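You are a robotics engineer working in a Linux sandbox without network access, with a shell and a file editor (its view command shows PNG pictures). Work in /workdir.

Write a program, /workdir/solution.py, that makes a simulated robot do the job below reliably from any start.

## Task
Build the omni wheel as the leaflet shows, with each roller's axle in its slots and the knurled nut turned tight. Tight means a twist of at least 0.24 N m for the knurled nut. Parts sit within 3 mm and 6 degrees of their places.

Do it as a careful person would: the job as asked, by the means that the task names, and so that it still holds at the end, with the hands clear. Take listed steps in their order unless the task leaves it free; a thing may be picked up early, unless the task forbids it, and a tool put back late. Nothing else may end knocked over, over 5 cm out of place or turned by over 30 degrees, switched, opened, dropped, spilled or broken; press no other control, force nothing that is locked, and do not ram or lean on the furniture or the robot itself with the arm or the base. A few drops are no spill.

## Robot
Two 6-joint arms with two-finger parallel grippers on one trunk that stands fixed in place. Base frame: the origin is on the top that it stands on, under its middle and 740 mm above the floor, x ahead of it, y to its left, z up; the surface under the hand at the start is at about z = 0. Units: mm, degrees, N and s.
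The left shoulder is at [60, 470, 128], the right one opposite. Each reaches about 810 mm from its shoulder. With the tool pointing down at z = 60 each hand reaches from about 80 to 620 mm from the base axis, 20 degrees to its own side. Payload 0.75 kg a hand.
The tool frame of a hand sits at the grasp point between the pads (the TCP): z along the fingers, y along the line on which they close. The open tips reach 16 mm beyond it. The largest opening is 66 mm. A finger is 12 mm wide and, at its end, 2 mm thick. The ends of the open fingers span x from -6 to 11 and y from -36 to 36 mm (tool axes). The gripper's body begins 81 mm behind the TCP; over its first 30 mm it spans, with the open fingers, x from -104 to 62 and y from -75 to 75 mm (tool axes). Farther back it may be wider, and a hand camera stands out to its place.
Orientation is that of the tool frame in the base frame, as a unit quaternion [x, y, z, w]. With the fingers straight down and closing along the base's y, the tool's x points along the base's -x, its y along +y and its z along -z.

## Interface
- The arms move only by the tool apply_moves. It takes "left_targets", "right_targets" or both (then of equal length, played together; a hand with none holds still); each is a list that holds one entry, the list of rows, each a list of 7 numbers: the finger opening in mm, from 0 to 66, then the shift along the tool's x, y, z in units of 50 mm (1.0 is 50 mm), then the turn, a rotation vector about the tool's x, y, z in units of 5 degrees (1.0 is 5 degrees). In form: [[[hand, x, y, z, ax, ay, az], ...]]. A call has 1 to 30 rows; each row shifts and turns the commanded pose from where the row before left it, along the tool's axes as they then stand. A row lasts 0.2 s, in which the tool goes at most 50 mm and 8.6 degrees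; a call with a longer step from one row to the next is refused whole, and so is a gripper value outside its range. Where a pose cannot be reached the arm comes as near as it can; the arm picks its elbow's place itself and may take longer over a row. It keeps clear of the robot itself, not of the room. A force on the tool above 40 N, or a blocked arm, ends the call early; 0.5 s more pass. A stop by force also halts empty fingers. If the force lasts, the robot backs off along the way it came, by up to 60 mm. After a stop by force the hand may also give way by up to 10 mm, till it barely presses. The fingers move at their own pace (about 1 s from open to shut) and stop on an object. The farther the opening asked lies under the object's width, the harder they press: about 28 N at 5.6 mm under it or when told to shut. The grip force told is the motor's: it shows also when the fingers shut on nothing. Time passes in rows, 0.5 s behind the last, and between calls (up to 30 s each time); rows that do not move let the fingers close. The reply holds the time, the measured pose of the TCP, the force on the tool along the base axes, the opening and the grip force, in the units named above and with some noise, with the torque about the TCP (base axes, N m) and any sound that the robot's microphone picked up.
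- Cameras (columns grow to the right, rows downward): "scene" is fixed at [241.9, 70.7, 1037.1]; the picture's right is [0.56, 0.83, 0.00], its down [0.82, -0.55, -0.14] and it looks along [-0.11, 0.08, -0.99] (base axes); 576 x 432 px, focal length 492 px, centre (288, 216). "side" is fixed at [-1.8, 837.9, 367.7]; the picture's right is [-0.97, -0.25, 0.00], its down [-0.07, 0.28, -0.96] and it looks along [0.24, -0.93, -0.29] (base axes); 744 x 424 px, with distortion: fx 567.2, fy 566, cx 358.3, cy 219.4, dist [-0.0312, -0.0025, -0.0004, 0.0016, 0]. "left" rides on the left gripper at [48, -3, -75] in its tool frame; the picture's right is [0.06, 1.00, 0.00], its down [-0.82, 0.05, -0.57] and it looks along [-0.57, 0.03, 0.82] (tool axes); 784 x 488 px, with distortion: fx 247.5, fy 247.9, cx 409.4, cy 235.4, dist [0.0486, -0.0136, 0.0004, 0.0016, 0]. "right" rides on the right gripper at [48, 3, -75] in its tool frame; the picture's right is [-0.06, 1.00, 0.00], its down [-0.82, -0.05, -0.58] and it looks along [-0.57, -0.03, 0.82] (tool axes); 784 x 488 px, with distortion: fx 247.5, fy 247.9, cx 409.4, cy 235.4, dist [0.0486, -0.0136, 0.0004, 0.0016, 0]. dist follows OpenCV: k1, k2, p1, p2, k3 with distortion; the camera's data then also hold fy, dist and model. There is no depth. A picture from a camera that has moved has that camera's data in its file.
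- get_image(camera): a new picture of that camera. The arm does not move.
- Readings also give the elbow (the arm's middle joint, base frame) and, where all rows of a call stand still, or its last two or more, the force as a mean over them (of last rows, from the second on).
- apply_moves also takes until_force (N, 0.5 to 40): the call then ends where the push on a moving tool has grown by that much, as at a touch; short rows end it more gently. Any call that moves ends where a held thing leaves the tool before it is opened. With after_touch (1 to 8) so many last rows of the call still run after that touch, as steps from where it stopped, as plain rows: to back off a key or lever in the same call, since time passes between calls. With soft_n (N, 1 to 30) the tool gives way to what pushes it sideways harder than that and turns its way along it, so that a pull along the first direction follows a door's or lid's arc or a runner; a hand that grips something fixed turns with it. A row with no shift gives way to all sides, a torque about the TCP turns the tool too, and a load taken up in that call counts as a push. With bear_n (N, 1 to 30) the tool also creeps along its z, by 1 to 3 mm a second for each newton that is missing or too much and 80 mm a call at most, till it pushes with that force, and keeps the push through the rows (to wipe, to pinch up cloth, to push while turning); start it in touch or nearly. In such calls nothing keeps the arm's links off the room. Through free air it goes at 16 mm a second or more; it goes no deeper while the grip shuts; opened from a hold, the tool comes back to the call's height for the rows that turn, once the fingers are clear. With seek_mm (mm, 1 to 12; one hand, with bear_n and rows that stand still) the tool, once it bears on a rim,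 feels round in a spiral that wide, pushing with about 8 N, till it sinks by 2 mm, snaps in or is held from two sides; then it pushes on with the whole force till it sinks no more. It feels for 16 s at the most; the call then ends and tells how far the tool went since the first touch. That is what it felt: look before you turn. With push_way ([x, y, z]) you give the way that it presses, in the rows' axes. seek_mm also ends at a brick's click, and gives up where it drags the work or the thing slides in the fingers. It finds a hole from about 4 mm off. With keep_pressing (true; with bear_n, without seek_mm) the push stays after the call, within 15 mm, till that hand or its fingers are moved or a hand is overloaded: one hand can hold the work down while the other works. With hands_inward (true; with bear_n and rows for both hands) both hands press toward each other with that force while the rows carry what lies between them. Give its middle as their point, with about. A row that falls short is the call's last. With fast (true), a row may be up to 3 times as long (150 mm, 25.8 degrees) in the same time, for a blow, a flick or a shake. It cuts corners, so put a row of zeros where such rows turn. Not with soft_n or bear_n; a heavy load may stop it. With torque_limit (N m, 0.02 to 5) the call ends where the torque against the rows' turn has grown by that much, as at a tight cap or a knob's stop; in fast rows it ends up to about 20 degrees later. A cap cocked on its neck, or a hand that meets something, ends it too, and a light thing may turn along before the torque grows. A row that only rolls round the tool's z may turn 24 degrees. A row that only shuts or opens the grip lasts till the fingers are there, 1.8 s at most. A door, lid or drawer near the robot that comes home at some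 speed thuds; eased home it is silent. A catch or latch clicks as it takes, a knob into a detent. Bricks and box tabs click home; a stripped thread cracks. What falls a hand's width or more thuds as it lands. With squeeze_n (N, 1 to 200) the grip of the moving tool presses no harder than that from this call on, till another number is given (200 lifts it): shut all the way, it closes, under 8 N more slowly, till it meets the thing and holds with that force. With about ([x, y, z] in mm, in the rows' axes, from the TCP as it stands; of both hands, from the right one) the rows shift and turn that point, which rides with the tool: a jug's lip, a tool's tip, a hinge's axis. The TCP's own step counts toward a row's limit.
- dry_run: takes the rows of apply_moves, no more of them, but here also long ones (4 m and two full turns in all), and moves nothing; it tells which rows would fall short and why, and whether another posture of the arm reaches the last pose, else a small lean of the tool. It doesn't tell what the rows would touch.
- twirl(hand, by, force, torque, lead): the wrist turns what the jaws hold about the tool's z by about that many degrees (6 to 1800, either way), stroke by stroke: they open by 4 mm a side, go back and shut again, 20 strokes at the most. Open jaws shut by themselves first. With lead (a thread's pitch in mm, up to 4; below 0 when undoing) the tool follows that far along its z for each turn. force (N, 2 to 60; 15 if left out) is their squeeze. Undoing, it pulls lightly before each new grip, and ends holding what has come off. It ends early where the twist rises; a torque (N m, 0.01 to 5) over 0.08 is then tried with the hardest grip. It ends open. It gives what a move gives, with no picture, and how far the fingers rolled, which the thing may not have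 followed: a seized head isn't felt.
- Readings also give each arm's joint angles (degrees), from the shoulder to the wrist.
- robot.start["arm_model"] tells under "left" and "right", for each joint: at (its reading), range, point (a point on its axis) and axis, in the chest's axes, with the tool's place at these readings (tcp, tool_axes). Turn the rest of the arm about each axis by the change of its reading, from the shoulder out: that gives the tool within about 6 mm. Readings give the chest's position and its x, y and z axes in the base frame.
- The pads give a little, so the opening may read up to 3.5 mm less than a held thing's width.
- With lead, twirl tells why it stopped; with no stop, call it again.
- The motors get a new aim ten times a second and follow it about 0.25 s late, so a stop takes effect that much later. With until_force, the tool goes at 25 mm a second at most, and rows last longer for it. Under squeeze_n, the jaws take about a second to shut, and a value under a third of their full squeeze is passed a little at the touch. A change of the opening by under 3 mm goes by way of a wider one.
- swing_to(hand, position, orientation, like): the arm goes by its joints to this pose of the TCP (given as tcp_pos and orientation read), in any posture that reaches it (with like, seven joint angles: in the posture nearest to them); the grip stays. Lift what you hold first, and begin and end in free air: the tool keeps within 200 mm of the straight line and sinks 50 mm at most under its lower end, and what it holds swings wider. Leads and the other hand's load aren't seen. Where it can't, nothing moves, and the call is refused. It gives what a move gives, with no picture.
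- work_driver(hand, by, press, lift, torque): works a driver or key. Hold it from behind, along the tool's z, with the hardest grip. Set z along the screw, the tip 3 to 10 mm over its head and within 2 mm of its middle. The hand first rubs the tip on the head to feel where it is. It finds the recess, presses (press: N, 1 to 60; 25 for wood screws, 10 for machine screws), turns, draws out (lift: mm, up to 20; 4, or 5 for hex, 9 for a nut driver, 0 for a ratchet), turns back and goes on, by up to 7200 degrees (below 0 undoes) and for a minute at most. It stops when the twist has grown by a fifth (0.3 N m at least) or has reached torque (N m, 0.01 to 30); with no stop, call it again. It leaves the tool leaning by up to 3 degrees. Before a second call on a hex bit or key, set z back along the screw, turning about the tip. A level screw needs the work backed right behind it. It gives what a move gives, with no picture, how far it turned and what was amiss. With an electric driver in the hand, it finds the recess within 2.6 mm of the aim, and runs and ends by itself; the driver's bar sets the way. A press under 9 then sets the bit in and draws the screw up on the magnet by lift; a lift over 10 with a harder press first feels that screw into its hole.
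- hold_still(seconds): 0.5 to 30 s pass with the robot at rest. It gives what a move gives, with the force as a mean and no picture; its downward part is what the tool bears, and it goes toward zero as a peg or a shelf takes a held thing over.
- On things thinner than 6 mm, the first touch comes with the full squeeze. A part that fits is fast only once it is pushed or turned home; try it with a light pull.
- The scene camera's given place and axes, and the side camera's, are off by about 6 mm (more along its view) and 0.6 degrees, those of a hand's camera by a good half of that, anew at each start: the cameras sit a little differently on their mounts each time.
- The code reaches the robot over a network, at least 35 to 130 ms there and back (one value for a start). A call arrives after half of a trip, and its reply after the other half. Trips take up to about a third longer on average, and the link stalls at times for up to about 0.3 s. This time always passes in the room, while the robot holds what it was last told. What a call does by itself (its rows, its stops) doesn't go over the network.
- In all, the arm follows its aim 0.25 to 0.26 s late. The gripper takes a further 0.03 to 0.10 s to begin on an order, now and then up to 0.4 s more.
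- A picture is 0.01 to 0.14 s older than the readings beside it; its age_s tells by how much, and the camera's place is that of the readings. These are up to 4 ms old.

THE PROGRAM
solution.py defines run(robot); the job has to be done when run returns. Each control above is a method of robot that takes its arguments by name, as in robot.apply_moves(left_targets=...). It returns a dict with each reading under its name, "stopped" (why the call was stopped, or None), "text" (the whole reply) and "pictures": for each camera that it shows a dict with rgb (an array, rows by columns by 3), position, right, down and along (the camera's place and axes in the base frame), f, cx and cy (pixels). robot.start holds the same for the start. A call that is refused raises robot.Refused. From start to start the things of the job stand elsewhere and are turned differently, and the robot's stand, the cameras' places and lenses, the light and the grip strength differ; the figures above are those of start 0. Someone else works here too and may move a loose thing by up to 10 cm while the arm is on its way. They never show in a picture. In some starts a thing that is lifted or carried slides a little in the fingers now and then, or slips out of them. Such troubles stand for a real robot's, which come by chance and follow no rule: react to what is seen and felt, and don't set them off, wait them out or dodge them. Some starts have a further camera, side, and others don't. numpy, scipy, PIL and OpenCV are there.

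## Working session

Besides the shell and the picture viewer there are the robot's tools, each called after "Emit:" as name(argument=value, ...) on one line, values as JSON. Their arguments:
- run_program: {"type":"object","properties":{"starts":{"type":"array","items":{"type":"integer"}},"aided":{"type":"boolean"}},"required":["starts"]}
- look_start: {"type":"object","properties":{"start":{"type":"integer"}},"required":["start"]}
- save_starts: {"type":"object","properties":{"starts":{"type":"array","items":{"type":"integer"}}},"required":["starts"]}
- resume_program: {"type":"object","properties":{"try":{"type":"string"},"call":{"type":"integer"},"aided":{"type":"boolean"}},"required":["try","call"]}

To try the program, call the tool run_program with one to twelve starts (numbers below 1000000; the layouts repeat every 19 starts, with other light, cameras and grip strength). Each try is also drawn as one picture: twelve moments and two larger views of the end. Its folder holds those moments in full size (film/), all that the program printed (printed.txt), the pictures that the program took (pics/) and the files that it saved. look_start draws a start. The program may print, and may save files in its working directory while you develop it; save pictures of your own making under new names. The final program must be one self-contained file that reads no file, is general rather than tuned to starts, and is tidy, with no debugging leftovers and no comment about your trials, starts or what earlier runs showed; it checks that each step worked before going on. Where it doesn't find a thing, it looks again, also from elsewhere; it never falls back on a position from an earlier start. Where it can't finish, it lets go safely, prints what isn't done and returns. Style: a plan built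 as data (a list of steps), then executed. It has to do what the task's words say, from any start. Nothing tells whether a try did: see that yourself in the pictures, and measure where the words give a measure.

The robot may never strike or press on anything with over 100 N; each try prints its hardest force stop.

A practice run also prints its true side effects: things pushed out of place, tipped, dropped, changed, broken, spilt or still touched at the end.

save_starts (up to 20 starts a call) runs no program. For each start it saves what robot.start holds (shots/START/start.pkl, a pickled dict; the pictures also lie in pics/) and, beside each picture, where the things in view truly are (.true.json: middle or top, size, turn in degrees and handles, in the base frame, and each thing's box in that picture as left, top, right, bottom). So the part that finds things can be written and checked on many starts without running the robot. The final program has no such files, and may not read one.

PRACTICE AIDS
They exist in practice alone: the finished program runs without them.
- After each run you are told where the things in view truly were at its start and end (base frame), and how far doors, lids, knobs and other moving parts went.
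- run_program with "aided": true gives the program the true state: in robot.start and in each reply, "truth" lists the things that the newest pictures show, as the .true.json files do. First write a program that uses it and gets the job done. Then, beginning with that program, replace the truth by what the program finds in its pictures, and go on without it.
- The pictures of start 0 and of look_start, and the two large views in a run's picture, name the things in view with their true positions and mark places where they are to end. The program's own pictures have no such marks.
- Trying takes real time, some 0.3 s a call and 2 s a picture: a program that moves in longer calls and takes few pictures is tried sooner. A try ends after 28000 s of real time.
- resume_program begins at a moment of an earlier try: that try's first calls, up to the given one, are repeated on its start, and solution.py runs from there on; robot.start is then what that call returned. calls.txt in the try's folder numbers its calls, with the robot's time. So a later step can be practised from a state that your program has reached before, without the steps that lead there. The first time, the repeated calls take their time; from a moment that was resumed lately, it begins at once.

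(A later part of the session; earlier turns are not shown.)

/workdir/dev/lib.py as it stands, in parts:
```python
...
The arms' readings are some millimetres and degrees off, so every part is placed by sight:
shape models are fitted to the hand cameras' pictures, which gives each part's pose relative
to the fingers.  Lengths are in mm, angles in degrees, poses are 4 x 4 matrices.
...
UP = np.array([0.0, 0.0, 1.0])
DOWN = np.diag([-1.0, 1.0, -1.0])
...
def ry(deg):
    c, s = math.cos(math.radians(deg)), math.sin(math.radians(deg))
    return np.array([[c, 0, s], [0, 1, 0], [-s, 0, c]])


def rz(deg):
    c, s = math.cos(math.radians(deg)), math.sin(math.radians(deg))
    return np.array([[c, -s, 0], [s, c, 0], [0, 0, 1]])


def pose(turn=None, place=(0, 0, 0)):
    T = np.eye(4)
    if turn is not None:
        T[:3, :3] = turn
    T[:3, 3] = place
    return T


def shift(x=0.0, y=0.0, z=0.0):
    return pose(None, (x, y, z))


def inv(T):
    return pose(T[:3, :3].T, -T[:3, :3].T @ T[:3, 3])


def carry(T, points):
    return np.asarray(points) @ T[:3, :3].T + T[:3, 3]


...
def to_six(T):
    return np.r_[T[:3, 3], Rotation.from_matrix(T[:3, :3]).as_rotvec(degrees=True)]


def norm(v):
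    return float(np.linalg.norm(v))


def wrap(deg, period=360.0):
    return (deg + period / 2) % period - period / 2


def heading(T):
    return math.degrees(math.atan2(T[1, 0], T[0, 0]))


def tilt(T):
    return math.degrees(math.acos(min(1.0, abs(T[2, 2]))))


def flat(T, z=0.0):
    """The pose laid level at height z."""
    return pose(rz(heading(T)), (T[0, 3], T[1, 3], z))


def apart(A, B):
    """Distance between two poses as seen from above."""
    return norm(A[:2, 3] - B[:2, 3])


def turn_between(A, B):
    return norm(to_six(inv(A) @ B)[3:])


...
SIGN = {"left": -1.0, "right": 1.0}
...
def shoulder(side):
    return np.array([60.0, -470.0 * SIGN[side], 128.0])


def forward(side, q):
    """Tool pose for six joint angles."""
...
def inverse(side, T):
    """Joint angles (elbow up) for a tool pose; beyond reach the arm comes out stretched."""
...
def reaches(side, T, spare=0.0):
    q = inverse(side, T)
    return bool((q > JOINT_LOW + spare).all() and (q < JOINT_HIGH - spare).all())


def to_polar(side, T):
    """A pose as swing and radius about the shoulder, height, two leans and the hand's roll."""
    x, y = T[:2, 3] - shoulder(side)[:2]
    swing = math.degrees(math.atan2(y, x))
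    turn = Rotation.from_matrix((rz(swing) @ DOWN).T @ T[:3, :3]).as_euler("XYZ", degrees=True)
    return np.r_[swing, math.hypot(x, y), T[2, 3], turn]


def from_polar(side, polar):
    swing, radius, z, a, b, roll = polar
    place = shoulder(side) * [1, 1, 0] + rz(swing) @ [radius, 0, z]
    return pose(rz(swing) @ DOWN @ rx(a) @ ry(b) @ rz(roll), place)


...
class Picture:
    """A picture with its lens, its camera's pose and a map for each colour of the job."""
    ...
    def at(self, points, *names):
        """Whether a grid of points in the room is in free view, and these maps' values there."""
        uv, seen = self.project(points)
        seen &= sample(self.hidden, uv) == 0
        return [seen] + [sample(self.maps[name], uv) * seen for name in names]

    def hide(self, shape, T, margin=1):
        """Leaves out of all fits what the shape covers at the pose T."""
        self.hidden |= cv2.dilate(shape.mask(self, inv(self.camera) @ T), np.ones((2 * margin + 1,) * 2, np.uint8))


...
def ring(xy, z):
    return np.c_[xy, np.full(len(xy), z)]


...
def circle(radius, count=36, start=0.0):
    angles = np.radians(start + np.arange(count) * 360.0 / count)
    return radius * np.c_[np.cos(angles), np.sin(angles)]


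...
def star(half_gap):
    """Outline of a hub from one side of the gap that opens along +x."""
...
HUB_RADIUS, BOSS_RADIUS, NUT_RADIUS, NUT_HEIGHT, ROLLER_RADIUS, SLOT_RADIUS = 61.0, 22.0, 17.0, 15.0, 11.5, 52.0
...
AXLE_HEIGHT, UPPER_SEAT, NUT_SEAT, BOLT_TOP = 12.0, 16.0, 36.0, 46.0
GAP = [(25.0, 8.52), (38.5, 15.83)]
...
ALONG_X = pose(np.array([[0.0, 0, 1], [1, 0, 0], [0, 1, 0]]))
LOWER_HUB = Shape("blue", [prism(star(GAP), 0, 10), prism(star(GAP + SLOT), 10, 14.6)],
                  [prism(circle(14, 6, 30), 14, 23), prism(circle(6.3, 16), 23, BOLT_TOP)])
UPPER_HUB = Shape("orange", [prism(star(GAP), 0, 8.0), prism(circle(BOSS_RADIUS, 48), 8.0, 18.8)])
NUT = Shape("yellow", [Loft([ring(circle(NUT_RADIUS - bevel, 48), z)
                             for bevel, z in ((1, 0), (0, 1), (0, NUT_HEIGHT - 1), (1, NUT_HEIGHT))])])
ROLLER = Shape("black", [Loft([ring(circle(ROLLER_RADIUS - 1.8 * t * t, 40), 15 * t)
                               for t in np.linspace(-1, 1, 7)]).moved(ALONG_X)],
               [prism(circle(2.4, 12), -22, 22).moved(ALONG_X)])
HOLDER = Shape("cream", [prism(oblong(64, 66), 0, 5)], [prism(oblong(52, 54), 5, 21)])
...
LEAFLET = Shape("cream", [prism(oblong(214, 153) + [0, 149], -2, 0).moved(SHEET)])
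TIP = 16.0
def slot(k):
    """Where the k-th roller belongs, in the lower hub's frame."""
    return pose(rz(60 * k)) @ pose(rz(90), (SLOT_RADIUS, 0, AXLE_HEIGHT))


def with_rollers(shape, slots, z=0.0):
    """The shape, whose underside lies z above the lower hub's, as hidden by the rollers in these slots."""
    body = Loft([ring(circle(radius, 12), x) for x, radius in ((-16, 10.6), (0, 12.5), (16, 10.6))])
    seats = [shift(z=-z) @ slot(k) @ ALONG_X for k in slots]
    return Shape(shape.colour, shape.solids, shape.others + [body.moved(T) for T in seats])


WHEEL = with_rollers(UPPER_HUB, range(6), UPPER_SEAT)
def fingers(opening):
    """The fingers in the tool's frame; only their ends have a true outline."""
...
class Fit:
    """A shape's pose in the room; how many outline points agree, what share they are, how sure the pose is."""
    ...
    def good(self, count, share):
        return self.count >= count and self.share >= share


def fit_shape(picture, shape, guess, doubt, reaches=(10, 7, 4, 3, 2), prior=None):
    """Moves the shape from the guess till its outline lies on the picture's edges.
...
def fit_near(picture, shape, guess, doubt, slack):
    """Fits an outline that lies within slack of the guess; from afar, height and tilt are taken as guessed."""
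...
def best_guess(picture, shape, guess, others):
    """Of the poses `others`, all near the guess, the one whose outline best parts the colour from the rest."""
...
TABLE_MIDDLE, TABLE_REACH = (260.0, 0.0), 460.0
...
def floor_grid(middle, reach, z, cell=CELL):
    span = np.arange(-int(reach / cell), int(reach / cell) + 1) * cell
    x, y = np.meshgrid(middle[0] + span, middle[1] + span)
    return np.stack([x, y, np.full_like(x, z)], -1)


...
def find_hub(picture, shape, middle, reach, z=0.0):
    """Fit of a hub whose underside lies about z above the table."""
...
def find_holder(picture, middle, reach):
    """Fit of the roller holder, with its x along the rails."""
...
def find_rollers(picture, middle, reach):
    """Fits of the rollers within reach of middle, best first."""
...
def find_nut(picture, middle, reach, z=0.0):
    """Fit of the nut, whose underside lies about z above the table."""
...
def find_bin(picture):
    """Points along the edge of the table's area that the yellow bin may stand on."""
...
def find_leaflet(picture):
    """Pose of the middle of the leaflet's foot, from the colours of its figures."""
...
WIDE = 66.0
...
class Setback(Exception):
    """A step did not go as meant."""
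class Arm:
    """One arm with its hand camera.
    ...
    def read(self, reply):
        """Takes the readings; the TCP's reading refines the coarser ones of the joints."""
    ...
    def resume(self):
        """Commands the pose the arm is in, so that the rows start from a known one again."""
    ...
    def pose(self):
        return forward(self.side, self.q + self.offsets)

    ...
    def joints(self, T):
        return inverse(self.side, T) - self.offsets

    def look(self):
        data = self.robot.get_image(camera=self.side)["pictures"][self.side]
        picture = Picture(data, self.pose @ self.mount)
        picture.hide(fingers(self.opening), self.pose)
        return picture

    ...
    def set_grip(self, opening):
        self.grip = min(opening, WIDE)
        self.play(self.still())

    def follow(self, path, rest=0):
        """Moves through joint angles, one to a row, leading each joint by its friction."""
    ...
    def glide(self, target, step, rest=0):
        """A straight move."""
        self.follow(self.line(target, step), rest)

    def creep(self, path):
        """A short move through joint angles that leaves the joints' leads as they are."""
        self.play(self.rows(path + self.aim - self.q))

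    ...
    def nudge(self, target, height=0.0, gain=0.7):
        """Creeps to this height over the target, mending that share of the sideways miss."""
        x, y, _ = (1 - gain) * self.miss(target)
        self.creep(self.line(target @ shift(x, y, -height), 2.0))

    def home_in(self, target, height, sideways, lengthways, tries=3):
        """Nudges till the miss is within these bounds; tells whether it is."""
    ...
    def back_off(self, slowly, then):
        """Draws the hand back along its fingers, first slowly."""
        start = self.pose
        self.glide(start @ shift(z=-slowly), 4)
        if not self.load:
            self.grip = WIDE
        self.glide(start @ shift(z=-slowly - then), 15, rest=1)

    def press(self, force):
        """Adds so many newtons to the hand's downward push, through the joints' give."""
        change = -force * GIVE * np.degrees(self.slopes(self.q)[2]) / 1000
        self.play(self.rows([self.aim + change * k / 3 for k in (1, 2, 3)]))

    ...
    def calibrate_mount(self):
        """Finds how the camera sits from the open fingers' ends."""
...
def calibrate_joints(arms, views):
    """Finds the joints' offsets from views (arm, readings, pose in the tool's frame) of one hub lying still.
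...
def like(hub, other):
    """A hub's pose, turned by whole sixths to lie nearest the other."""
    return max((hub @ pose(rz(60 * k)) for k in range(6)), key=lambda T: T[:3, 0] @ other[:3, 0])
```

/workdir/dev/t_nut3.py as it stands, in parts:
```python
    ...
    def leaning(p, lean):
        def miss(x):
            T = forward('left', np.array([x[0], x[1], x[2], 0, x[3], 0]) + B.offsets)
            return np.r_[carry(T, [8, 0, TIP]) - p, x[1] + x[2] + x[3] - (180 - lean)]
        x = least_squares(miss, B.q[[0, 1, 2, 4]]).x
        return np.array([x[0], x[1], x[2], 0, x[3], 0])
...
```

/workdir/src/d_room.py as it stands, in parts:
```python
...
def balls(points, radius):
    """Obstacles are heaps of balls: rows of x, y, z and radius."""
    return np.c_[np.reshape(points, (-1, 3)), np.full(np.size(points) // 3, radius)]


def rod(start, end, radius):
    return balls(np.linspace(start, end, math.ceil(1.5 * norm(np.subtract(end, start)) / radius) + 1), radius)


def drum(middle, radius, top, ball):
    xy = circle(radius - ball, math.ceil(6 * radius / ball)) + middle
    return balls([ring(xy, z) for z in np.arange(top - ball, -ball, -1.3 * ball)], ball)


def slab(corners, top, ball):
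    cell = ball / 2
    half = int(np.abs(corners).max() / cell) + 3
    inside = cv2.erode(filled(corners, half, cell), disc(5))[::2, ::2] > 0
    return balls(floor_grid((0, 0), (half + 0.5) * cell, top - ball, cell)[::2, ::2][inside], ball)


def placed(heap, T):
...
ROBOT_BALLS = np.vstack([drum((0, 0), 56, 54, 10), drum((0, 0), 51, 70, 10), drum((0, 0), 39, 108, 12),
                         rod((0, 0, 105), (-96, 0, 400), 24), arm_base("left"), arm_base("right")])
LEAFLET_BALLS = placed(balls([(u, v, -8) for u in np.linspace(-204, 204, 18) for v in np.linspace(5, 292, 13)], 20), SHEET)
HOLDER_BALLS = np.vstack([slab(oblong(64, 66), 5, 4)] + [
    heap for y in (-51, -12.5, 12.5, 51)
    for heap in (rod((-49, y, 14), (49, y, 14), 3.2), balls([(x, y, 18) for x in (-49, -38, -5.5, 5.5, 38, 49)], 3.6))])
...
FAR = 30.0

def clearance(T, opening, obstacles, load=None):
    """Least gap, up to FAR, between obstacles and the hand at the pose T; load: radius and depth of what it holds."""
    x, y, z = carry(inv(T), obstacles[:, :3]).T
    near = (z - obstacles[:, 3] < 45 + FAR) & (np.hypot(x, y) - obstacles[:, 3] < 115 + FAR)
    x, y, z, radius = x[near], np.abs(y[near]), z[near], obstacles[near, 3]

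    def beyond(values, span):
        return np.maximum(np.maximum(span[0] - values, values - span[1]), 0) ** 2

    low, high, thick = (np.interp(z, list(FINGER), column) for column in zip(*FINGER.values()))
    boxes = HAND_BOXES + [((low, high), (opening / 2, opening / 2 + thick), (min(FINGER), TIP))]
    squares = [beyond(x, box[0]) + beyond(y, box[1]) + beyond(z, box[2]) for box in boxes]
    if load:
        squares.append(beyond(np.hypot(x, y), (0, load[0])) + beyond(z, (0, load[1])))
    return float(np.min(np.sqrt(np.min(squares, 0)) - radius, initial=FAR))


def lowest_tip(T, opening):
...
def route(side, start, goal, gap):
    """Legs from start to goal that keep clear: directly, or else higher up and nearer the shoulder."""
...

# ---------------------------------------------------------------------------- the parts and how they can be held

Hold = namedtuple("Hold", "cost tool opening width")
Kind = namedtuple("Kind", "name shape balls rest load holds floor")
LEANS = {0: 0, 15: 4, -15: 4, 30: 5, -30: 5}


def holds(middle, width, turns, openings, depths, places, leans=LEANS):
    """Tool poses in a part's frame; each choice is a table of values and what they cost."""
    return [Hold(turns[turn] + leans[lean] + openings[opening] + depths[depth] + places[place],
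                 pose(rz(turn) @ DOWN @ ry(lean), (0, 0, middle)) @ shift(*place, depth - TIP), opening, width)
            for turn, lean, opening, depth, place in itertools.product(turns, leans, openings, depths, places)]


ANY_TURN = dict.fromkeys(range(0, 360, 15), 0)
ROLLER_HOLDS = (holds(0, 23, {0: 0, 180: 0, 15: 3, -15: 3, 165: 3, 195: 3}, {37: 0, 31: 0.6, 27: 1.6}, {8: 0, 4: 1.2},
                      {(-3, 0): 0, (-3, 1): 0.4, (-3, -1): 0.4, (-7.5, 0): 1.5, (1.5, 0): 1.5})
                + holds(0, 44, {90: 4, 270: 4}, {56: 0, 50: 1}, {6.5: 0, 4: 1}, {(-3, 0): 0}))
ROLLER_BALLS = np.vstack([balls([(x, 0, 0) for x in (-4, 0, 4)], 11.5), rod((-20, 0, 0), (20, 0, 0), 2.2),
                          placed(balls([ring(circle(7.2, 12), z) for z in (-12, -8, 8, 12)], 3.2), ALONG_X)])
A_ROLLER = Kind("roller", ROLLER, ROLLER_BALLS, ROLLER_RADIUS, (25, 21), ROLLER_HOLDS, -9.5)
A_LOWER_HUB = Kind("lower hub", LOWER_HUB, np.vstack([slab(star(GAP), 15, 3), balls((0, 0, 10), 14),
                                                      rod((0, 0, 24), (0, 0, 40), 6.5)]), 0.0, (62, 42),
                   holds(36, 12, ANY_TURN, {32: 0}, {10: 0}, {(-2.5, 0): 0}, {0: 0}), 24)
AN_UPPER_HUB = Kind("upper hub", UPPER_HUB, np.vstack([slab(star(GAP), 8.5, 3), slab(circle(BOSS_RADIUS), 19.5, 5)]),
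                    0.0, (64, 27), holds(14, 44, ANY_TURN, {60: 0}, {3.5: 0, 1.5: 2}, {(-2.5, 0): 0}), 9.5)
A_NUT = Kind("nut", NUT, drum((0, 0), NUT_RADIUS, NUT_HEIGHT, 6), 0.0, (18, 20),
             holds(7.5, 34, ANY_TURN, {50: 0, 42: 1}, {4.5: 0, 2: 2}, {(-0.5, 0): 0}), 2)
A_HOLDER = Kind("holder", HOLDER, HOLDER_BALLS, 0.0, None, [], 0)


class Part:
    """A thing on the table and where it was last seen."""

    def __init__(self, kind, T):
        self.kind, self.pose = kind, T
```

```bash
cd /workdir && cat dev/tnut.py; echo ------; cat runs/022_start4/printed.txt | cut -c1-220; echo -----; cat runs/012_start4/printed.txt | cut -c1-200
```

```text
from u import *
E=[]
for r in ('012','017','022'):
    for e in pickle.load(open(f'../runs/{r}_start4/log.pkl','rb')):
        if e[1]!='side' and e[7]: E.append((r,)+tuple(e))
ims=[]
for r,tag,cam,data,T,mount,op,extra,th in E:
    n=[t for t in th if t['name']=='knurled nut']
    if not n or n[0]['centre'][2]<40 or n[0]['centre'][2]>56 or (r=='022' and tag!='hard'): continue
    p=Picture(data,T@mount); p.hide(fingers(op),T)
    w=find_hub(p,with_rollers(UPPER_HUB,range(6),16),T[:2,3],20,16)
    if not w: print(r,tag,'no wheel'); continue
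    out=[]
    for rad,c in ((17,0.01),(17,1),(16.6,1),(16.3,0.01)):
        N=Shape('yellow',[Loft([ring(circle(rad-c,48),0),ring(circle(rad,48),c),ring(circle(rad,48),15-c),ring(circle(rad-c,48),15)])])
        f=fit_shape(p,N,flat(w.pose,n[0]['centre'][2]-7.5),(3,3,5,.3,.3,.01),(7,4,3,2))
        out.append('%s %d'%(f.pose[:3,3]-w.pose[:3,3]+[0,0,16+7.5],f.count))
        if rad==16.6 and len(ims)<4 and tag in('turn','hard'): ims.append(draw(p,[(N,f.pose)],4,(330,80,490,240),.7))
    print(r,tag,n[0]['centre'][2],'wheel z %.1f'%w.pose[2,3],w.count,round(w.share,2),' | '.join(out))
cv2.imwrite('../v/a.png',tile(ims,2))
L=pickle.load(open('../runs/010_start4/log.pkl','rb'))
k=0
for e in L:
    if e[0]!='after': continue
    p=Picture(e[2],e[3]@e[4]); p.hide(fingers(e[5]),e[3])
    h=fit_shape(p,with_rollers(LOWER_HUB,range(6)),e[6][1],(3,3,2,1,1,3))
    for j in range(k+1):
        S=h.pose@slot(j); f=fit_shape(p,ROLLER,S,(2,2,3,.01,4,4),(5,4,3,2))
        print(k,j,h.count,f.count,round(f.share,2),to_six(inv(S)@f.pose),f.spread)
    k+=1
------
     wheel [329.64 -11.11  16.95] 6.9 199 0.79 [-2.25 -1.38 77.16]
     wheel [330.1  -11.39  16.68] 6.8 257 0.85 [ 2.66  1.88 37.44]
hard [ -6.03 -12.2  -12.5 ] 114.4 tilt 0.5 [-4.6 -7.7  1. ] -0.03 32.8 None lead [0.01 0.14] [8.0, -71.0]
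  helper None [56.09  6.4  99.02  0.19 75.72 -0.2 ] tip [-60.78 105.57 102.23] [-4.6  7.4 -1.4] 0.0
  helper None [ 58.37  -4.84 132.86  -0.     2.33   0.1 ] tip [-31.41  53.18  79.65] [ 4.9 -6.6 -0.9] 0.0
  helper None [ 58.56  13.45 124.1   -2.3   -6.07   2.6 ] tip [-2.73  3.79 13.5 ] [-3.2  6.7  3.6] 0.0
  helper [ 58.69  14.47 123.95   1.    -8.69  -1.2 ] tip [ 1.17 -0.81 12.93] [-2.7  4.9  2.8]
  helper [ 58.88  15.45 123.97   1.7  -10.08  -1.7 ] tip [ 1.36 -2.63  8.12] [0.4 1.3 4.9]
  helper [ 58.9   16.3  124.19  -1.6  -10.78   1.3 ] tip [-1.08 -2.89  1.53] [ 0.5 -3.4  5. ]
  helper [ 58.75  16.97 124.5   -0.2  -12.58   0.4 ] tip [ 1.81 -2.55 -1.13] [ 0.7 -1.2  9.3]
  helper None [ 58.85  16.98 124.56   0.9  -12.69  -0.7 ] tip [ 1.76 -2.39 -1.26] [ 0.2 -4.4 14.3] [-0.44 -0.17  0.08]
  helper None [ 58.79  16.96 124.52   0.6  -12.47   0.  ] tip [ 1.75 -2.12 -1.46] [ 4.5 -5.2 22.9] [-0.43 -0.25 -0.03]
  helper None [ 58.78  16.86 124.28   0.8  -11.69   0.  ] tip [ 1.71 -1.92 -1.42] [ 3.2 -4.7 33.4] [-0.64 -0.25  0.04]
  turn [ -5.92 -11.1  -12.71] 116.2 tilt 0.5 [ -7.8 -10.2   0.2] 0.14 32.4 None lead [-0.05  1.34] [9.0, -71.0]
  turn [ -6.13 -11.2  -13.13] 119.1 tilt 0.6 [2.5 5.1 8.4] 0.19 32.0 None lead [-0.03  1.44] [8.0, -71.0]
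  turn [ -6.43 -11.1  -13.13] 121.9 tilt 0.6 [1.7 3.6 5. ] 0.29 32.0 None lead [-0.06  1.64] [8.0, -73.0]
  turn [ -6.63 -10.79 -13.03] 125.0 tilt 0.5 [2.4 5.3 7.6] 0.31 32.0 None lead [-0.09  1.54] [8.0, -75.0]
  turn [ -7.03 -10.59 -13.05] 127.7 tilt 0.6 [1.2 3.1 4.8] 0.32 32.0 None lead [-0.1   1.84] [8.0, -78.0]
  turn [ -7.43 -10.57 -12.95] 130.6 tilt 0.5 [-0.5  2.6  6.7] 0.31 32.0 None lead [-0.14  1.94] [7.0, -80.0]
  turn [ -7.82 -10.46 -12.95] 133.6 tilt 0.6 [0.8 3.7 7.1] 0.38 32.0 None lead [-0.18  1.94] [7.0, -82.0]
  turn [ -9.01 -10.33 -13.14] 136.5 tilt 0.7 [-4.4 -5.6  1.5] 0.37 32.0 None lead [-0.33  2.04] [6.0, -84.0]
  turn [ -9.61  -9.71 -13.26] 138.7 tilt 0.6 [-1.3  3.   6.9] 0.58 32.0 None lead [-0.39  2.84] [5.0, -85.0]
  turn [-11.    -9.27 -13.35] 141.6 tilt 0.7 [-1.6  1.7  6.4] 0.67 32.0 None lead [-0.55  2.94] [4.0, -86.0]
  turn [-11.5   -9.37 -13.48] 144.9 tilt 0.7 [-3.2 -0.8  5.1] 0.56 32.4 None lead [-0.55  2.64] [3.0, -87.0]
  turn [-12.21  -9.18 -13.32] 147.9 tilt 0.9 [-4.5 -0.4  2.3] 0.53 32.8 None lead [-0.55  2.64] [3.0, -88.0]
  turn [-12.71  -8.88 -13.45] 151.0 tilt 0.9 [-4.7 -0.8  3.3] 0.46 32.8 None lead [-0.58  2.54] [2.0, -88.0]
  turn [-13.21  -8.36 -13.65] 154.5 tilt 0.9 [-2.4  2.1  4. ] 0.41 32.8 None lead [-0.65  2.04] [2.0, -88.0]

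right_grasp_force: 33.5
right_joint angles: [60.0, 39.7, 0.0, 63.2, 4.8, 78.4, 154.5]
right_elbow: [179.1, -264.1, 321.1]
right joints allow a turn about the tool's z of: [20.0, -330.0]
chest position: [-0.1, -0.0, 127.9]
chest axes: [[1.0, 0.0, 0.0004], [0.0, 1.0, 0.0001], [-0.0004, -0.0001, 1.0]]
  helper [ 58.38  16.75 124.31   0.7  -11.17  -0.1 ] tip [ 3.86  0.83 -2.07] [ 5.  -3.8 35.6] [-0.28 -0.1   0.  ]
  helper None [ 58.69  13.2  124.34   0.3   -7.19  -0.1 ] tip [-1.74  2.43 17.2 ] [-0.1  0.9 -7. ] 0.0
  helper None [ 58.32  -4.48 132.96  -6.8    1.63   6.9 ] tip [-29.76  52.95  78.24] [ 4.5 -7.5 -2.4] 0.0
  helper None [56.28  6.4  98.72  0.19 75.87 -0.2 ] tip [-61.3  104.1  103.72] [-5.6  7.6 -3.4] 0.0
-----
mount True [ 50.23   0.9  -81.69 -27.13 -28.44  90.24]
193 0.86 0.3 [-0.    0.08  0.03 -4.4  -0.72  0.25]
221 0.79 0.6 [-0.    0.58 -0.79 -4.44 -0.7  -5.74]
226 0.79 1.2 [ 0.    0.5  -0.74 -4.14 -0.41 -5.71]
220 0.54 1.2 [ 0.    0.5  -0.74 -4.14 -0.41 -5.71]
249 0.69 1.1 [-0.    0.47 -0.68 -4.12 -0.49 -5.73]
hub [336.78  -0.57   0.  ] 20.932084828800726
upper [ 320.89 -198.19    1.11] 383 0.8665158371040724
held [ 1.05  0.04  0.8   0.01 -0.08  0.07] 548 0.9909584086799277 [0.01 0.01 0.02 0.04 0.05 0.02]
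 hub [ 0.27  0.03 -0.21 -0.09 -0.62 -0.12] 79 0.81 [0.05 0.06 0.11 0.38 0.32 0.09]
   35 [  0.23   2.08 -28.76  -0.3    0.57   0.07] [3.8 5.6 0. ]
   31 [  0.33   1.37 -27.06  -0.26   0.45  -0.05] [ 6.3 10.9  0.8]
   27 [ -0.21  -0.04 -23.92   0.06   0.13  -0.03] [ 5.2 10.9 -0.8]
   22 [ -0.1   -0.05 -23.8   -0.02   0.1    0.02] [ 6.6 12.3  0.5]
{'lower hub': ([323.0, 8.0, 23.0], 22.0, 0), 'upper hub': ([323.0, 7.0, 48.0], -38.0, 0), 'knurled nut': ([313.0, -312.0, 8.0], 82.0, 0)}
   14 [  0.35  -0.06 -14.42   0.1   -0.19   0.04] [ 6.2 11.3  0.8]
   7 [ -0.54  -0.4  -12.04   0.25  -0.58  -0.06] [4.9 8.6 0.5]
   2 [ -1.28  -0.65 -10.3    0.18  -0.95  -0.15] [1.5 3.6 2.8]
   0 [-0.3  -0.8  -2.22  0.19 -0.15  0.13] [-2.2 -5.1 -0.6]
{'lower hub': ([324.0, 7.0, 23.0], 22.0, 0), 'upper hub': ([324.0, 7.0, 26.0], -38.0, 0), 'knurled nut': ([313.0, -312.0, 8.0], 82.0, 0)}
{'lower hub': ([323.0, 7.0, 23.0], 22.0, 0), 'upper hub': ([323.0, 7.0, 26.0], -37.0, 0), 'knurled nut': ([313.0, -312.0, 8.0], 82.0, 0)}
nut [ 322.63 -319.02   -3.37] 65 0.8552631578947368
held 32.0 [ -1.05  -0.16  18.32 -61.17 168.99   0.13] [ 0.04  0.18 -2.38  0.52  0.08 -0.  ] 64 0.8888888888888888 [0.14 0.11 0.12 1.14 1.32 0.01]
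 wheel [ 0.04 -0.12 16.38 -0.18  0.36  0.12] 205 0.88 [0.02 0.02 0.07 0.18 0.15 0.05]
   8 [ 0.21 -1.33 -3.74 -0.09  0.34  0.04] [3.2 5.4 1.8]
   4 [ 0.63 -1.57 -1.26  0.    0.41  0.02] [3.5 5.7 1.4]
   2 [-0.66 -1.18 -0.88 -0.    0.01 -0.02] [4.3 6.7 1.3]
ARM [[-0.059409486571564286, -0.8155935750803511, -0.5755672273444306, 50.226866825253836], [0.9982261399397251, -0.05078285887284422, -0.03107530829674178, 0.8967087165654846], [-0.003884127487603201
```

```bash
cd /workdir && cat runs/017_start4/printed.txt | cut -c1-200 | head -70; tail -25 runs/010_start4/printed.txt | cut -c1-200
```

```text
touch 361 [ 0.25 -0.86 -2.83] 4.0 tilt 0.2 [4.5 5.7 1.1] 0.04 32.0 None lead [ 0.35 -1.45 -0.19 -0.16 -0.3   0.65]
     [([323.0, 5.0, 23.0], 22.0, 0), ([322.0, 5.0, 26.0], -38.0, 0), ([323.0, 5.0, 53.0], 104.0, 0)]
     wheel [336.48  -2.74  16.76] 21.1 249 0.94 [-0.04 -0.08 47.11]
press 362 [ 0.35 -0.84 -3.17] 4.2 tilt 0.3 [ 5.3  6.9 17.3] -0.01 32.0 None lead [ 0.29  1.17  0.5   0.05 -0.14  0.45]
turn 365 [ 0.15 -1.94 -4.18] 149.4 tilt 0.4 [ 4.1  4.9 19.9] 0.12 32.0 None lead [ 0.33  1.24  0.17  0.04 -0.06  1.05]
     [([323.0, 5.0, 23.0], 22.0, 0), ([322.0, 5.0, 26.0], -37.0, 0), ([323.0, 5.0, 52.0], -41.0, 0)]
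     wheel [336.03  -3.41  16.48] 21.3 232 0.86 [ 0.58 -0.29 46.04]
ease 366 [ 0.05 -1.83 -3.97] 150.2 tilt 0.4 [3.8 5.2 3.3] 0.0 32.0 None lead [ 0.31 -1.3  -0.68  0.06 -0.02  0.25]
back 370 [-0.74 -0.19 -2.97] -149.3 tilt 0.2 [1.4 2.7 0.4] 0.01 44.0 None lead [ 0.16 -1.28 -0.53  0.04  0.08 -0.45]
shut 372 [-1.65 -0.9  -5.02] -150.2 tilt 0.2 [4.3 6.9 0.9] 0.01 32.0 None lead [ 0.01 -1.53 -0.71  0.07  0.28  0.24]
press 374 [-1.46 -1.32 -5.45] -150.2 tilt 0.3 [ 3.4  4.6 18. ] 0.0 32.0 None lead [ 0.09  1.03  0.07 -0.04  0.26  0.24]
turn 377 [-1.16 -2.67 -7.1 ] 149.3 tilt 0.8 [-0.2 -0.7 13.2] 0.06 32.0 None lead [ 0.22  0.77  0.21 -0.13 -0.12  0.94]
     [([321.0, 5.0, 23.0], 22.0, 0), ([321.0, 5.0, 26.0], -38.0, 0), ([321.0, 5.0, 51.0], 20.0, 0)]
     wheel [334.65  -3.82  16.43] 21.0 242 0.87 [ 1.01  0.1  43.16]
ease 379 [-1.26 -2.67 -6.9 ] 149.8 tilt 0.8 [ 2.   1.6 -0.2] 0.01 32.0 None lead [ 0.21 -1.79 -0.61 -0.13 -0.14  0.44]
back 383 [-0.46 -0.76 -4.06] -149.2 tilt 0.3 [4.9 6.7 0.9] 0.02 44.0 None lead [ 0.15 -1.76 -0.1  -0.05 -0.19 -0.36]
shut 385 [-1.27 -1.93 -6.76] -149.7 tilt 0.3 [ 8.  12.8  3.4] -0.02 32.0 None lead [ 0.2  -2.16 -0.06 -0.15 -0.16  0.21]
press 386 [-1.28 -2.07 -6.98] -149.6 tilt 0.1 [ 7.6 11.4 15.2] 0.02 32.0 None lead [ 0.13  0.83 -0.03  0.06  0.65  0.11]
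turn 390 [-2.07 -3.18 -8.8 ] 149.3 tilt 0.4 [-1.  -4.   8.7] 0.07 32.0 None lead [ 0.12  0.69 -0.15  0.06  0.45  0.81]
     [([320.0, 3.0, 23.0], 21.0, 0), ([320.0, 3.0, 26.0], -39.0, 0), ([320.0, 3.0, 49.0], 81.0, 0)]
     wheel [333.99  -5.21  16.28] 19.8 232 0.85 [-0.06 -0.11 41.62]
ease 391 [-2.07 -3.19 -8.62] 149.8 tilt 0.3 [3.7 5.5 0.1] 0.02 32.0 None lead [ 0.15 -1.87 -0.96 -0.03  0.44  0.31]
back 395 [-1.96 -3.29 -6.29] -149.4 tilt 0.4 [ 1.6  2.4 -1.6] 0.0 44.0 None lead [ 0.13 -1.75 -0.72  0.06  0.08 -0.29]
shut 397 [-1.96 -3.2  -6.11] -149.8 tilt 0.3 [ 4.3  7.2 -0.3] -0.01 32.0 None lead [ 0.13 -2.17 -0.24  0.09 -0.28  0.06]
press 398 [-1.87 -3.27 -6.27] -149.8 tilt 0.1 [-0.6  1.1 10.4] 0.07 32.0 None lead [0.11 0.66 0.08 0.18 0.25 0.06]
turn 402 [-2.58 -3.68 -7.83] 149.0 tilt 0.3 [ 0.8 -0.9  9.2] 0.02 32.0 None lead [ 0.13  0.56 -0.04 -0.01  0.23  1.06]
     [([320.0, 2.0, 23.0], 20.0, 0), ([320.0, 3.0, 26.0], -40.0, 0), ([320.0, 2.0, 48.0], 142.0, 0)]
     wheel [333.49  -5.97  16.38] 19.1 234 0.88 [-0.44 -0.06 42.49]
ease 403 [-2.78 -3.89 -7.56] 149.7 tilt 0.4 [-3.2 -6.1 -0.1] -0.05 32.0 None lead [ 0.16 -2.02 -0.8  -0.1   0.08  0.36]
back 407 [-1.98 -2.99 -5.72] -149.2 tilt 0.1 [ 2.8  5.2 -1.1] -0.02 44.0 None lead [ 0.15 -1.92 -0.62 -0.01  0.16 -0.44]
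shut 409 [-1.99 -3.27 -6.4 ] -149.6 tilt 0.2 [ 8.2 13.   1.4] 0.02 32.0 None lead [ 0.19 -1.93 -0.65 -0.07  0.43 -0.  ]
press 410 [-2.58 -4.25 -6.79] -149.6 tilt 0.0 [ 1.6  5.4 12.3] 0.01 32.0 None lead [ 0.15  0.74 -0.08  0.02  0.38 -0.  ]
turn 414 [-4.48 -4.95 -8.26] 149.4 tilt 0.5 [-1.2 -2.2  8.1] 0.03 32.0 None lead [ 0.1   0.65 -0.22 -0.2   0.14  0.6 ]
     [([318.0, 0.0, 23.0], 19.0, 0), ([318.0, 0.0, 26.0], -41.0, 0), ([318.0, 0.0, 46.0], -158.0, 0)]
     wheel [331.64  -8.06  16.67] 17.6 227 0.88 [-1.21  0.05 41.78]
ease 416 [-4.37 -5.05 -8.04] 149.7 tilt 0.5 [-1.7 -1.9  0.6] 0.02 32.0 None lead [ 0.08 -1.92 -1.   -0.11  0.08  0.3 ]
back 420 [-3.38 -4.35 -6.52] -149.5 tilt 0.1 [-2.5 -2.1 -2.3] -0.02 44.0 None lead [ 0.13 -1.82 -0.88 -0.09  0.2  -0.3 ]
shut 422 [-3.19 -5.82 -8.66] -149.8 tilt 0.1 [ 5.9  9.8 -1. ] 0.02 32.0 None lead [ 0.18 -2.04 -0.7   0.03  0.18  0.05]
press 423 [-3.29 -6.12 -8.86] -149.8 tilt 0.2 [ 4.2  6.6 15.6] 0.04 32.0 None lead [0.19 0.54 0.04 0.03 0.19 0.05]
turn 427 [ -4.6   -6.54 -10.34] 149.0 tilt 0.4 [-0.8 -0.5  8.3] 0.05 32.0 None lead [ 0.2   0.49 -0.16 -0.27  0.17  1.05]
     [([318.0, -1.0, 23.0], 18.0, 0), ([318.0, -1.0, 26.0], -42.0, 0), ([318.0, -1.0, 45.0], -97.0, 0)]
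     wheel [331.47  -9.19  16.56] 16.7 228 0.88 [-0.79 -0.01 39.8 ]
ease 429 [-3.88 -7.13 -9.98] 150.0 tilt 0.5 [-2.  -4.   0.4] 0.0 32.0 None lead [ 0.19 -2.09 -0.87  0.03 -0.01  0.05]
back 433 [-3.58 -6.12 -7.76] -149.3 tilt 0.2 [ 4.3  5.9 -0.9] 0.0 44.0 None lead [ 0.16 -1.96 -0.66  0.02 -0.02 -0.65]
shut 435 [ -3.6   -5.9  -10.15] -150.0 tilt 0.1 [1.4 2.9 1. ] -0.05 32.0 None lead [ 0.13 -2.3  -0.27  0.13 -0.    0.01]
press 436 [ -3.72  -6.28 -10.44] -150.0 tilt 0.3 [ 6.5 11.4 13.2] 0.04 32.0 None lead [0.14 0.49 0.08 0.13 0.41 0.01]
turn 439 [ -5.12  -6.99 -12.1 ] 149.2 tilt 0.1 [ 2.8  5.3 11.8] 0.06 32.0 None lead [ 0.13  0.44 -0.15 -0.07  0.36  0.81]
     [([318.0, -2.0, 23.0], 16.0, 0), ([318.0, -2.0, 26.0], -44.0, 0), ([318.0, -2.0, 44.0], -37.0, 0)]
     wheel [331.14 -10.17  16.42] 15.3 230 0.88 [-1.46 -0.04 38.18]
ease 441 [ -5.31  -7.5  -11.61] 149.7 tilt 0.3 [-3.3 -5.   0. ] -0.04 32.0 None lead [ 0.14 -2.11 -0.9  -0.07  0.11  0.31]
back 445 [-4.32 -5.69 -9.68] -149.1 tilt 0.4 [ 3.5  5.2 -1.8] -0.02 44.0 None lead [ 0.13 -2.01 -0.71 -0.07  0.41 -0.59]
shut 448 [-4.62 -6.99 -9.28] -149.7 tilt 0.2 [ 7.3 13.2  1.2] 0.04 32.0 None lead [ 0.15 -1.93 -0.6  -0.15  0.44  0.01]
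press 449 [-4.61 -7.08 -9.46] -149.6 tilt 0.2 [ 5.   9.7 15.8] 0.01 32.0 None lead [ 0.12  0.61  0.18 -0.06  0.46 -0.09]
turn 450 [ -4.8   -9.16 -11.3 ] -109.7 tilt 0.4 [-0.2  0.6 -0.3] -0.01 32.4 stopped in row 4 (right hand): the torque grew by the amount asked; the commanded pose is now the measured one lead [0. 0. 0
     [([316.0, -3.0, 23.0], 8.0, 0), ([316.0, -3.0, 26.0], -52.0, 0), ([316.0, -3.0, 44.0], -71.0, 0)]
     wheel [329.51 -10.7   16.67] 6.0 193 0.73 [-2.05 -0.2  38.72]
.4
right_grasp_force: 27.2
right_joint angles: [59.5, 40.1, 0.0, 62.0, 3.8, 78.7, -109.7]
right_elbow: [181.1, -264.0, 319.1]
right joints allow a turn about the tool's z of: [280.0, -60.0]
chest position: [-0.1, -0.0, 127.9]
chest axes: [[1.0, 0.0, 0.0], [0.0, 1.0, 0.0], [0.0, 0.0, 1.0]]
stopped in row 4 (right hand): the torque grew by the amount asked; the commanded pose is now the measured one
rest 452 [ -4.8   -9.06 -11.31] -110.5 tilt 0.4 [ 0.  -0.5 -0.4] -0.01 32.4 None lead [-0.   -0.02  0.03 -0.   -0.01  0.8 ]
     [([316.0, -3.0, 23.0], 8.0, 0), ([316.0, -3.0, 26.0], -52.0, 0), ([316.0, -3.0, 44.0], -71.0, 0)]
 hub [-0.84 -0.37 -0.36  0.18  0.14 -0.15] 118 0.98 [0.05 0.08 0.1  0.19 0.23 0.16]
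   21 [  0.47  -0.16 -20.53   0.37   0.09  -0.06] [ 3.  -7.2  0.9]
   15 [ -0.49  -0.01 -12.78   0.2   -0.19  -0.05] [  8.8 -15.8   0.8]
   9 [ 0.52 -0.16 -7.83  0.19  0.02 -0.07] [  9.9 -16.8   0.8]
   4 [ 0.51 -0.01 -6.53  0.09 -0.01 -0.07] [ 3.4 -7.4  0.3]
   0.5 [ 0.68  1.18 -2.6  -0.43 -0.   -0.15] [ 6.7 -9.7  2.1]
 up [  1.44  -0.68 -25.55  -0.64   0.14   0.01]
None t: 272.9
left_tcp_pos: [596.0, 344.9, 179.3]
left_orientation: [0.001, 1.0, 0.023, 0.006]
left_ft_force: [2.8, -1.2, 3.3]
left_ft_torque: [0.08, 0.22, -0.01]
left_opening: 66.0
left_grasp_force: 0.1
left_joint angles: [14.1, 51.0, 0.0, 17.8, -2.8, 111.2, 13.0]
left_elbow: [323.1, 404.0, 269.9]
right_tcp_pos: [271.9, -401.7, 235.8]
right_orientation: [-0.173, 0.985, 0.008, 0.014]
right_ft_force: [0.0, -0.6, -0.2]
right_ft_torque: [-0.04, -0.02, 0.02]
right_opening: 66.0
right_grasp_force: 0.1
right_joint angles: [17.2, -26.9, 0.0, 114.4, 0.8, 90.9, -2.7]
right_elbow: [-19.0, -494.9, 422.0]
left
```

```bash
cd /workdir && python3 - <<'E'
import re
s=open('src/d_room.py').read()
i=s.index('# ---------------------------------------------------------------------------- the parts and how')
s=s[:i]+'''# ---------------------------------------------------------------------------- the parts and how they can be held

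Hold = namedtuple("Hold", "cost tool opening width")
LEANS = {0: 0, 15: 4, -15: 4, 30: 5, -30: 5}
ANY_TURN = dict.fromkeys(range(0, 360, 15), 0)
PLAIN = 3.0
HOVER = 68.0


class Kind:
    """A kind of part.

    rest: height of its origin on the table; bulk: its radius and depth in the hand; floor: how low over its
    origin the fingertips may come; play: how it may move in the fingers, along and about its own axes.
    """

    def __init__(self, name, shape, heap, rest=0.0, bulk=None, floor=0.0, play=None, holds=()):
        self.name, self.shape, self.balls, self.rest, self.bulk = name, shape, heap, rest, bulk
        self.floor, self.play, self.holds = floor, play, sorted(holds, key=lambda hold: hold.cost)


class Part:
    """A thing on the table and where it was last seen."""

    def __init__(self, kind, T):
        self.kind, self.pose = kind, T


def holds(middle, width, turns, openings, depths, places, leans=LEANS):
    """Tool poses in a part's frame; each choice is a table of values and what they cost.

    A hold that costs less than PLAIN is one from which the part can be built in directly.
    """
    return [Hold(turns[turn] + leans[lean] + openings[opening] + depths[depth] + places[place],
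                 pose(rz(turn) @ DOWN @ ry(lean), (0, 0, middle)) @ shift(*place, depth - TIP), opening, width)
            for turn, lean, opening, depth, place in itertools.product(turns, leans, openings, depths, places)]


ROLLER_BALLS = np.vstack([balls([(x, 0, 0) for x in (-4, 0, 4)], 11.5), rod((-20, 0, 0), (20, 0, 0), 2.2),
                          placed(balls([ring(circle(7.2, 12), z) for z in (-12, -8, 8, 12)], 3.2), ALONG_X)])
A_ROLLER = Kind("roller", ROLLER, ROLLER_BALLS, ROLLER_RADIUS, (25, 21), -9.5, (3, 0.5, 3, 0.01, 5, 2),
                holds(0, 23, {0: 0, 180: 0, 15: 2, -15: 2, 165: 2, 195: 2}, {37: 0, 31: 0.6, 27: 1.6}, {8: 0, 4: 1.2},
                      {(-3, 0): 0, (-3, 1): 0.4, (-3, -1): 0.4, (-7.5, 0): 3, (1.5, 0): 3})
                + holds(0, 44, {90: 4, 270: 4}, {56: 0, 50: 1}, {6.5: 0, 4: 1}, {(-3, 0): 0}))
A_LOWER_HUB = Kind("lower hub", with_rollers(LOWER_HUB, range(6)),
                   np.vstack([slab(star(GAP), 15, 3), balls((0, 0, 10), 14), rod((0, 0, 24), (0, 0, 40), 6.5)]),
                   0.0, (64, 42), 24, (3, 3, 2, 3, 3, 6), holds(36, 12, ANY_TURN, {32: 0}, {10: 0}, {(-2.5, 0): 0}, {0: 0}))
AN_UPPER_HUB = Kind("upper hub", UPPER_HUB, np.vstack([slab(star(GAP), 8.5, 3), slab(circle(BOSS_RADIUS), 19.5, 5)]),
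                    0.0, (64, 27), 9.5, (3, 3, 2, 3, 3, 3),
                    holds(14, 44, ANY_TURN, {60: 0}, {3.5: 0, 1.5: 2}, {(-2.5, 0): 0}))
A_NUT = Kind("nut", NUT, drum((0, 0), NUT_RADIUS, NUT_HEIGHT, 6), 0.0, (18, 20), 2, (3, 3, 2, 3, 3, 0.01),
             holds(7.5, 34, ANY_TURN, {50: 0, 42: 1}, {4.5: 0, 2: 2}, {(-0.5, 0): 0}))
A_HOLDER = Kind("holder", HOLDER, HOLDER_BALLS)


def lying(kind, T, eye):
    """A part's pose as seen from the eye, laid on the table if it is about there."""
    if abs(T[2, 3] - kind.rest) > 3.5 or tilt(T) > 6:
        return T
    return pose(rz(heading(T)), eye + (T[:3, 3] - eye) * (kind.rest - eye[2]) / (T[2, 3] - eye[2]))


'''
s=s.replace('''def clearance(T, opening, obstacles, load=None):
    """Least gap, up to FAR, between obstacles and the hand at the pose T; load: radius and depth of what it holds."""''','''def clearance(T, opening, obstacles, load=None):
    """Least gap, up to FAR, between obstacles and the hand at the pose T, with the kind of part that it holds."""''')
s=s.replace("(0, load[0])) + beyond(z, (0, load[1])))","(0, load.bulk[0])) + beyond(z, (0, load.bulk[1])))")
open('src/d_room.py','w').write(s)
E
cat > src/f_bench.py <<'E'
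# ---------------------------------------------------------------------------- the bench

PARKED = (0.0, 210.0, 250.0, 0.0, 0.0, 0.0)


class Bench:
    """What lies where on the table, and how the arms get about, pick up and put down in it."""

    def __init__(self, robot):
        self.robot = robot
        self.arms = [Arm(robot, "left"), Arm(robot, "right")]
        self.leaflet, self.bin, self.scene_error = None, [], np.zeros(3)
        self.parts, self.empty_places, self.failed_holds = [], [], []
        self.seated, self.covered, self.nut_height = set(), False, None
        self.inspected = False

    # ------------------------------------------------------------------------ what is where

    def known(self, kind):
        return [part for part in self.parts if part.kind is kind]

    @property
    def hub(self):
        """The lower hub's pose."""
        return next((part.pose for part in self.known(A_LOWER_HUB)), None)

    @hub.setter
    def hub(self, T):
        part = Part(A_LOWER_HUB, flat(T if self.hub is None else like(T, self.hub)))
        self.parts = [other for other in self.parts if other.kind is not A_LOWER_HUB] + [part]

    def fixtures(self):
        leaflet = [] if self.leaflet is None else [placed(LEAFLET_BALLS, self.leaflet)]
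        return np.vstack([ROBOT_BALLS, *leaflet, *(rod((x, y, 15), (x, y, 115), 18) for x, y in self.bin)])

    def obstacles(self, *but):
        """All that stands on the table, but for these parts and kinds of parts."""
        parts = [part for part in self.parts if part not in but and part.kind not in but]
        if any(part.kind is A_LOWER_HUB for part in parts):
            parts += [Part(A_ROLLER, self.hub @ slot(k)) for k in self.seated]
            parts += [Part(AN_UPPER_HUB, self.hub @ shift(z=UPPER_SEAT))] if self.covered else []
            parts += [Part(A_NUT, self.hub @ shift(z=self.nut_height))] if self.nut_height else []
        return np.vstack([self.fixtures()] + [placed(part.kind.balls, part.pose) for part in parts])

    def other(self, arm):
        return self.arms[arm is self.arms[0]]

    def nearest(self, T):
        return min(self.arms, key=lambda arm: to_polar(arm.side, T)[1])

    # ------------------------------------------------------------------------ looking

    def notice(self, picture, middle, reach):
        """Brings the parts within reach of middle up to date; returns those that the picture shows."""
        if self.leaflet is not None:
            picture.hide(LEAFLET, self.leaflet, 2)
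        where = picture, middle, reach
        hub = None if self.covered else find_hub(picture, A_LOWER_HUB.shape, middle, reach)
        if not hub and len(self.seated) == 6 and not self.inspected:
            hub = find_hub(picture, WHEEL, middle, reach, UPPER_SEAT)
        if hub:
            moved = self.inspected and apart(hub.pose, self.hub) > 10
            self.hub = hub.pose
            if moved:
                raise Setback("the lower hub is not where it was")
        fits = [(A_HOLDER, find_holder(*where))]
        if not self.covered:
            fits.append((AN_UPPER_HUB, find_hub(picture, UPPER_HUB, middle, reach)
                         or find_hub(picture, UPPER_HUB, middle, reach, UPPER_SEAT)))
            fits += [(A_ROLLER, fit) for fit in find_rollers(*where) if self.may_be_loose_roller(picture, fit)]
        if not self.nut_height:
            fits.append((A_NUT, find_nut(*where) or find_nut(*where, AXLE_HEIGHT + ROLLER_RADIUS)))
        seen = [Part(kind, lying(kind, fit.pose, picture.camera[:3, 3])) for kind, fit in fits if fit]

        def outdated(part):
            if part.kind is not A_ROLLER:
                return any(new.kind is part.kind for new in seen)
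            in_view = picture.at(carry(part.pose, floor_grid((0, 0), 20, 0, 10)), "light")[0].all()
            return (in_view and norm(part.pose[:2, 3] - middle) < reach
                    or any(new.kind is A_ROLLER and apart(new.pose, part.pose) < 18 for new in seen))

        self.parts = seen + [part for part in self.parts if not outdated(part)]
        return seen + (self.known(A_LOWER_HUB) if hub else [])

    def may_be_loose_roller(self, picture, fit):
        """Sorts out the rollers in their slots, and dark patches on the robot or beyond the arms' reach."""
        place, fixtures = fit.pose[:3, 3], self.fixtures()
        from_afar = norm(place - picture.camera[:3, 3]) > 250
        if from_afar and (fit.share < 0.72 or any(apart(fit.pose, T) < 20 for T in self.empty_places)):
            return False
        if self.hub is not None and any(apart(fit.pose, self.hub @ slot(k)) < 16 for k in self.seated):
            return False
        return (place[0] > -160 and 110 < to_polar(self.nearest(fit.pose).side, fit.pose)[1] < 660
                and (np.linalg.norm(fixtures[:, :3] - place, axis=1) - fixtures[:, 3]).min() > 0)

    def overlook(self):
        """Parks both arms and takes in the whole table with the scene camera."""
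        for arm in self.arms:
            self.park(arm)
        picture = Picture(self.robot.get_image(camera="scene")["pictures"]["scene"])
        picture.camera = shift(*self.scene_error) @ picture.camera
        leaflet = find_leaflet(picture)
        self.leaflet = self.leaflet if leaflet is None else leaflet
        self.bin = find_bin(picture) or find_bin(self.arms[0].look())
        self.parts = self.known(A_LOWER_HUB) + self.known(A_HOLDER)
        return self.notice(picture, TABLE_MIDDLE, TABLE_REACH)

    def search(self, kind):
        """Looks for a part: with the scene camera, then with the hands' cameras from all over the table."""
        seen = self.overlook()
        for radius, arm, swing in itertools.product((220, 400), self.arms, (15, 50, 80, 110)):
            if any(part.kind is kind for part in seen) and (self.leaflet is not None or radius > 220):
                return
            T = from_polar(arm.side, (SIGN[arm.side] * swing, radius, 230, 0, 0, 0))
            if clearance(T, WIDE, self.obstacles()) >= 25:
                self.travel(arm, T)
                picture = arm.look()
                if self.leaflet is None:
                    self.leaflet = find_leaflet(picture)
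                seen += self.notice(picture, carry(T, (-50, 0, 0))[:2], 190)
        if not any(part.kind is kind for part in seen):
            self.empty_places = []
            raise Setback("no %s is to be seen" % kind.name)

    def viewpoint(self, arm, T, roll, height, ahead=0.0, aside=0.0, room=15.0):
        """A pose from which the hand's camera looks at T: as asked, else nearer the shoulder or higher."""
        swing, radius = to_polar(arm.side, T)[:2]
        obstacles = self.obstacles()
        for lift, pull in sorted(itertools.product((0, 35, 70), range(0, 260, 20)), key=sum):
            view = from_polar(arm.side, (swing, radius - pull, height + lift, 0, 0, roll)) @ shift(ahead, aside)
            if reaches(arm.side, view, 3) and clearance(view, WIDE, obstacles, arm.load) >= room:
                return view
        raise Setback("the %s hand cannot get a view" % arm.side)

    def see_load(self, arm, picture):
        """Finds where the part sits in the fingers, as it may have slid, and hides it from further fits."""
        best = Fit(None)
        for (x, z), pitch in itertools.product(((0, 0), (0, 4), (4, 2), (-4, 2)), (0, 12, -12)):
            guess = arm.pose @ shift(x, 0, z) @ pose(ry(pitch)) @ arm.held
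            best = max(best, fit_shape(picture, arm.load.shape, guess, arm.load.play, (8, 5, 3, 2)), key=lambda f: f.count)
            if best.good(30, 0.85):
                break
        if not best.good(25, 0.55):
            raise Setback("the %s is not to be seen in the fingers" % arm.load.name)
        arm.held = inv(arm.pose) @ best.pose
        picture.hide(arm.load.shape, best.pose, 2)

    # ------------------------------------------------------------------------ moving

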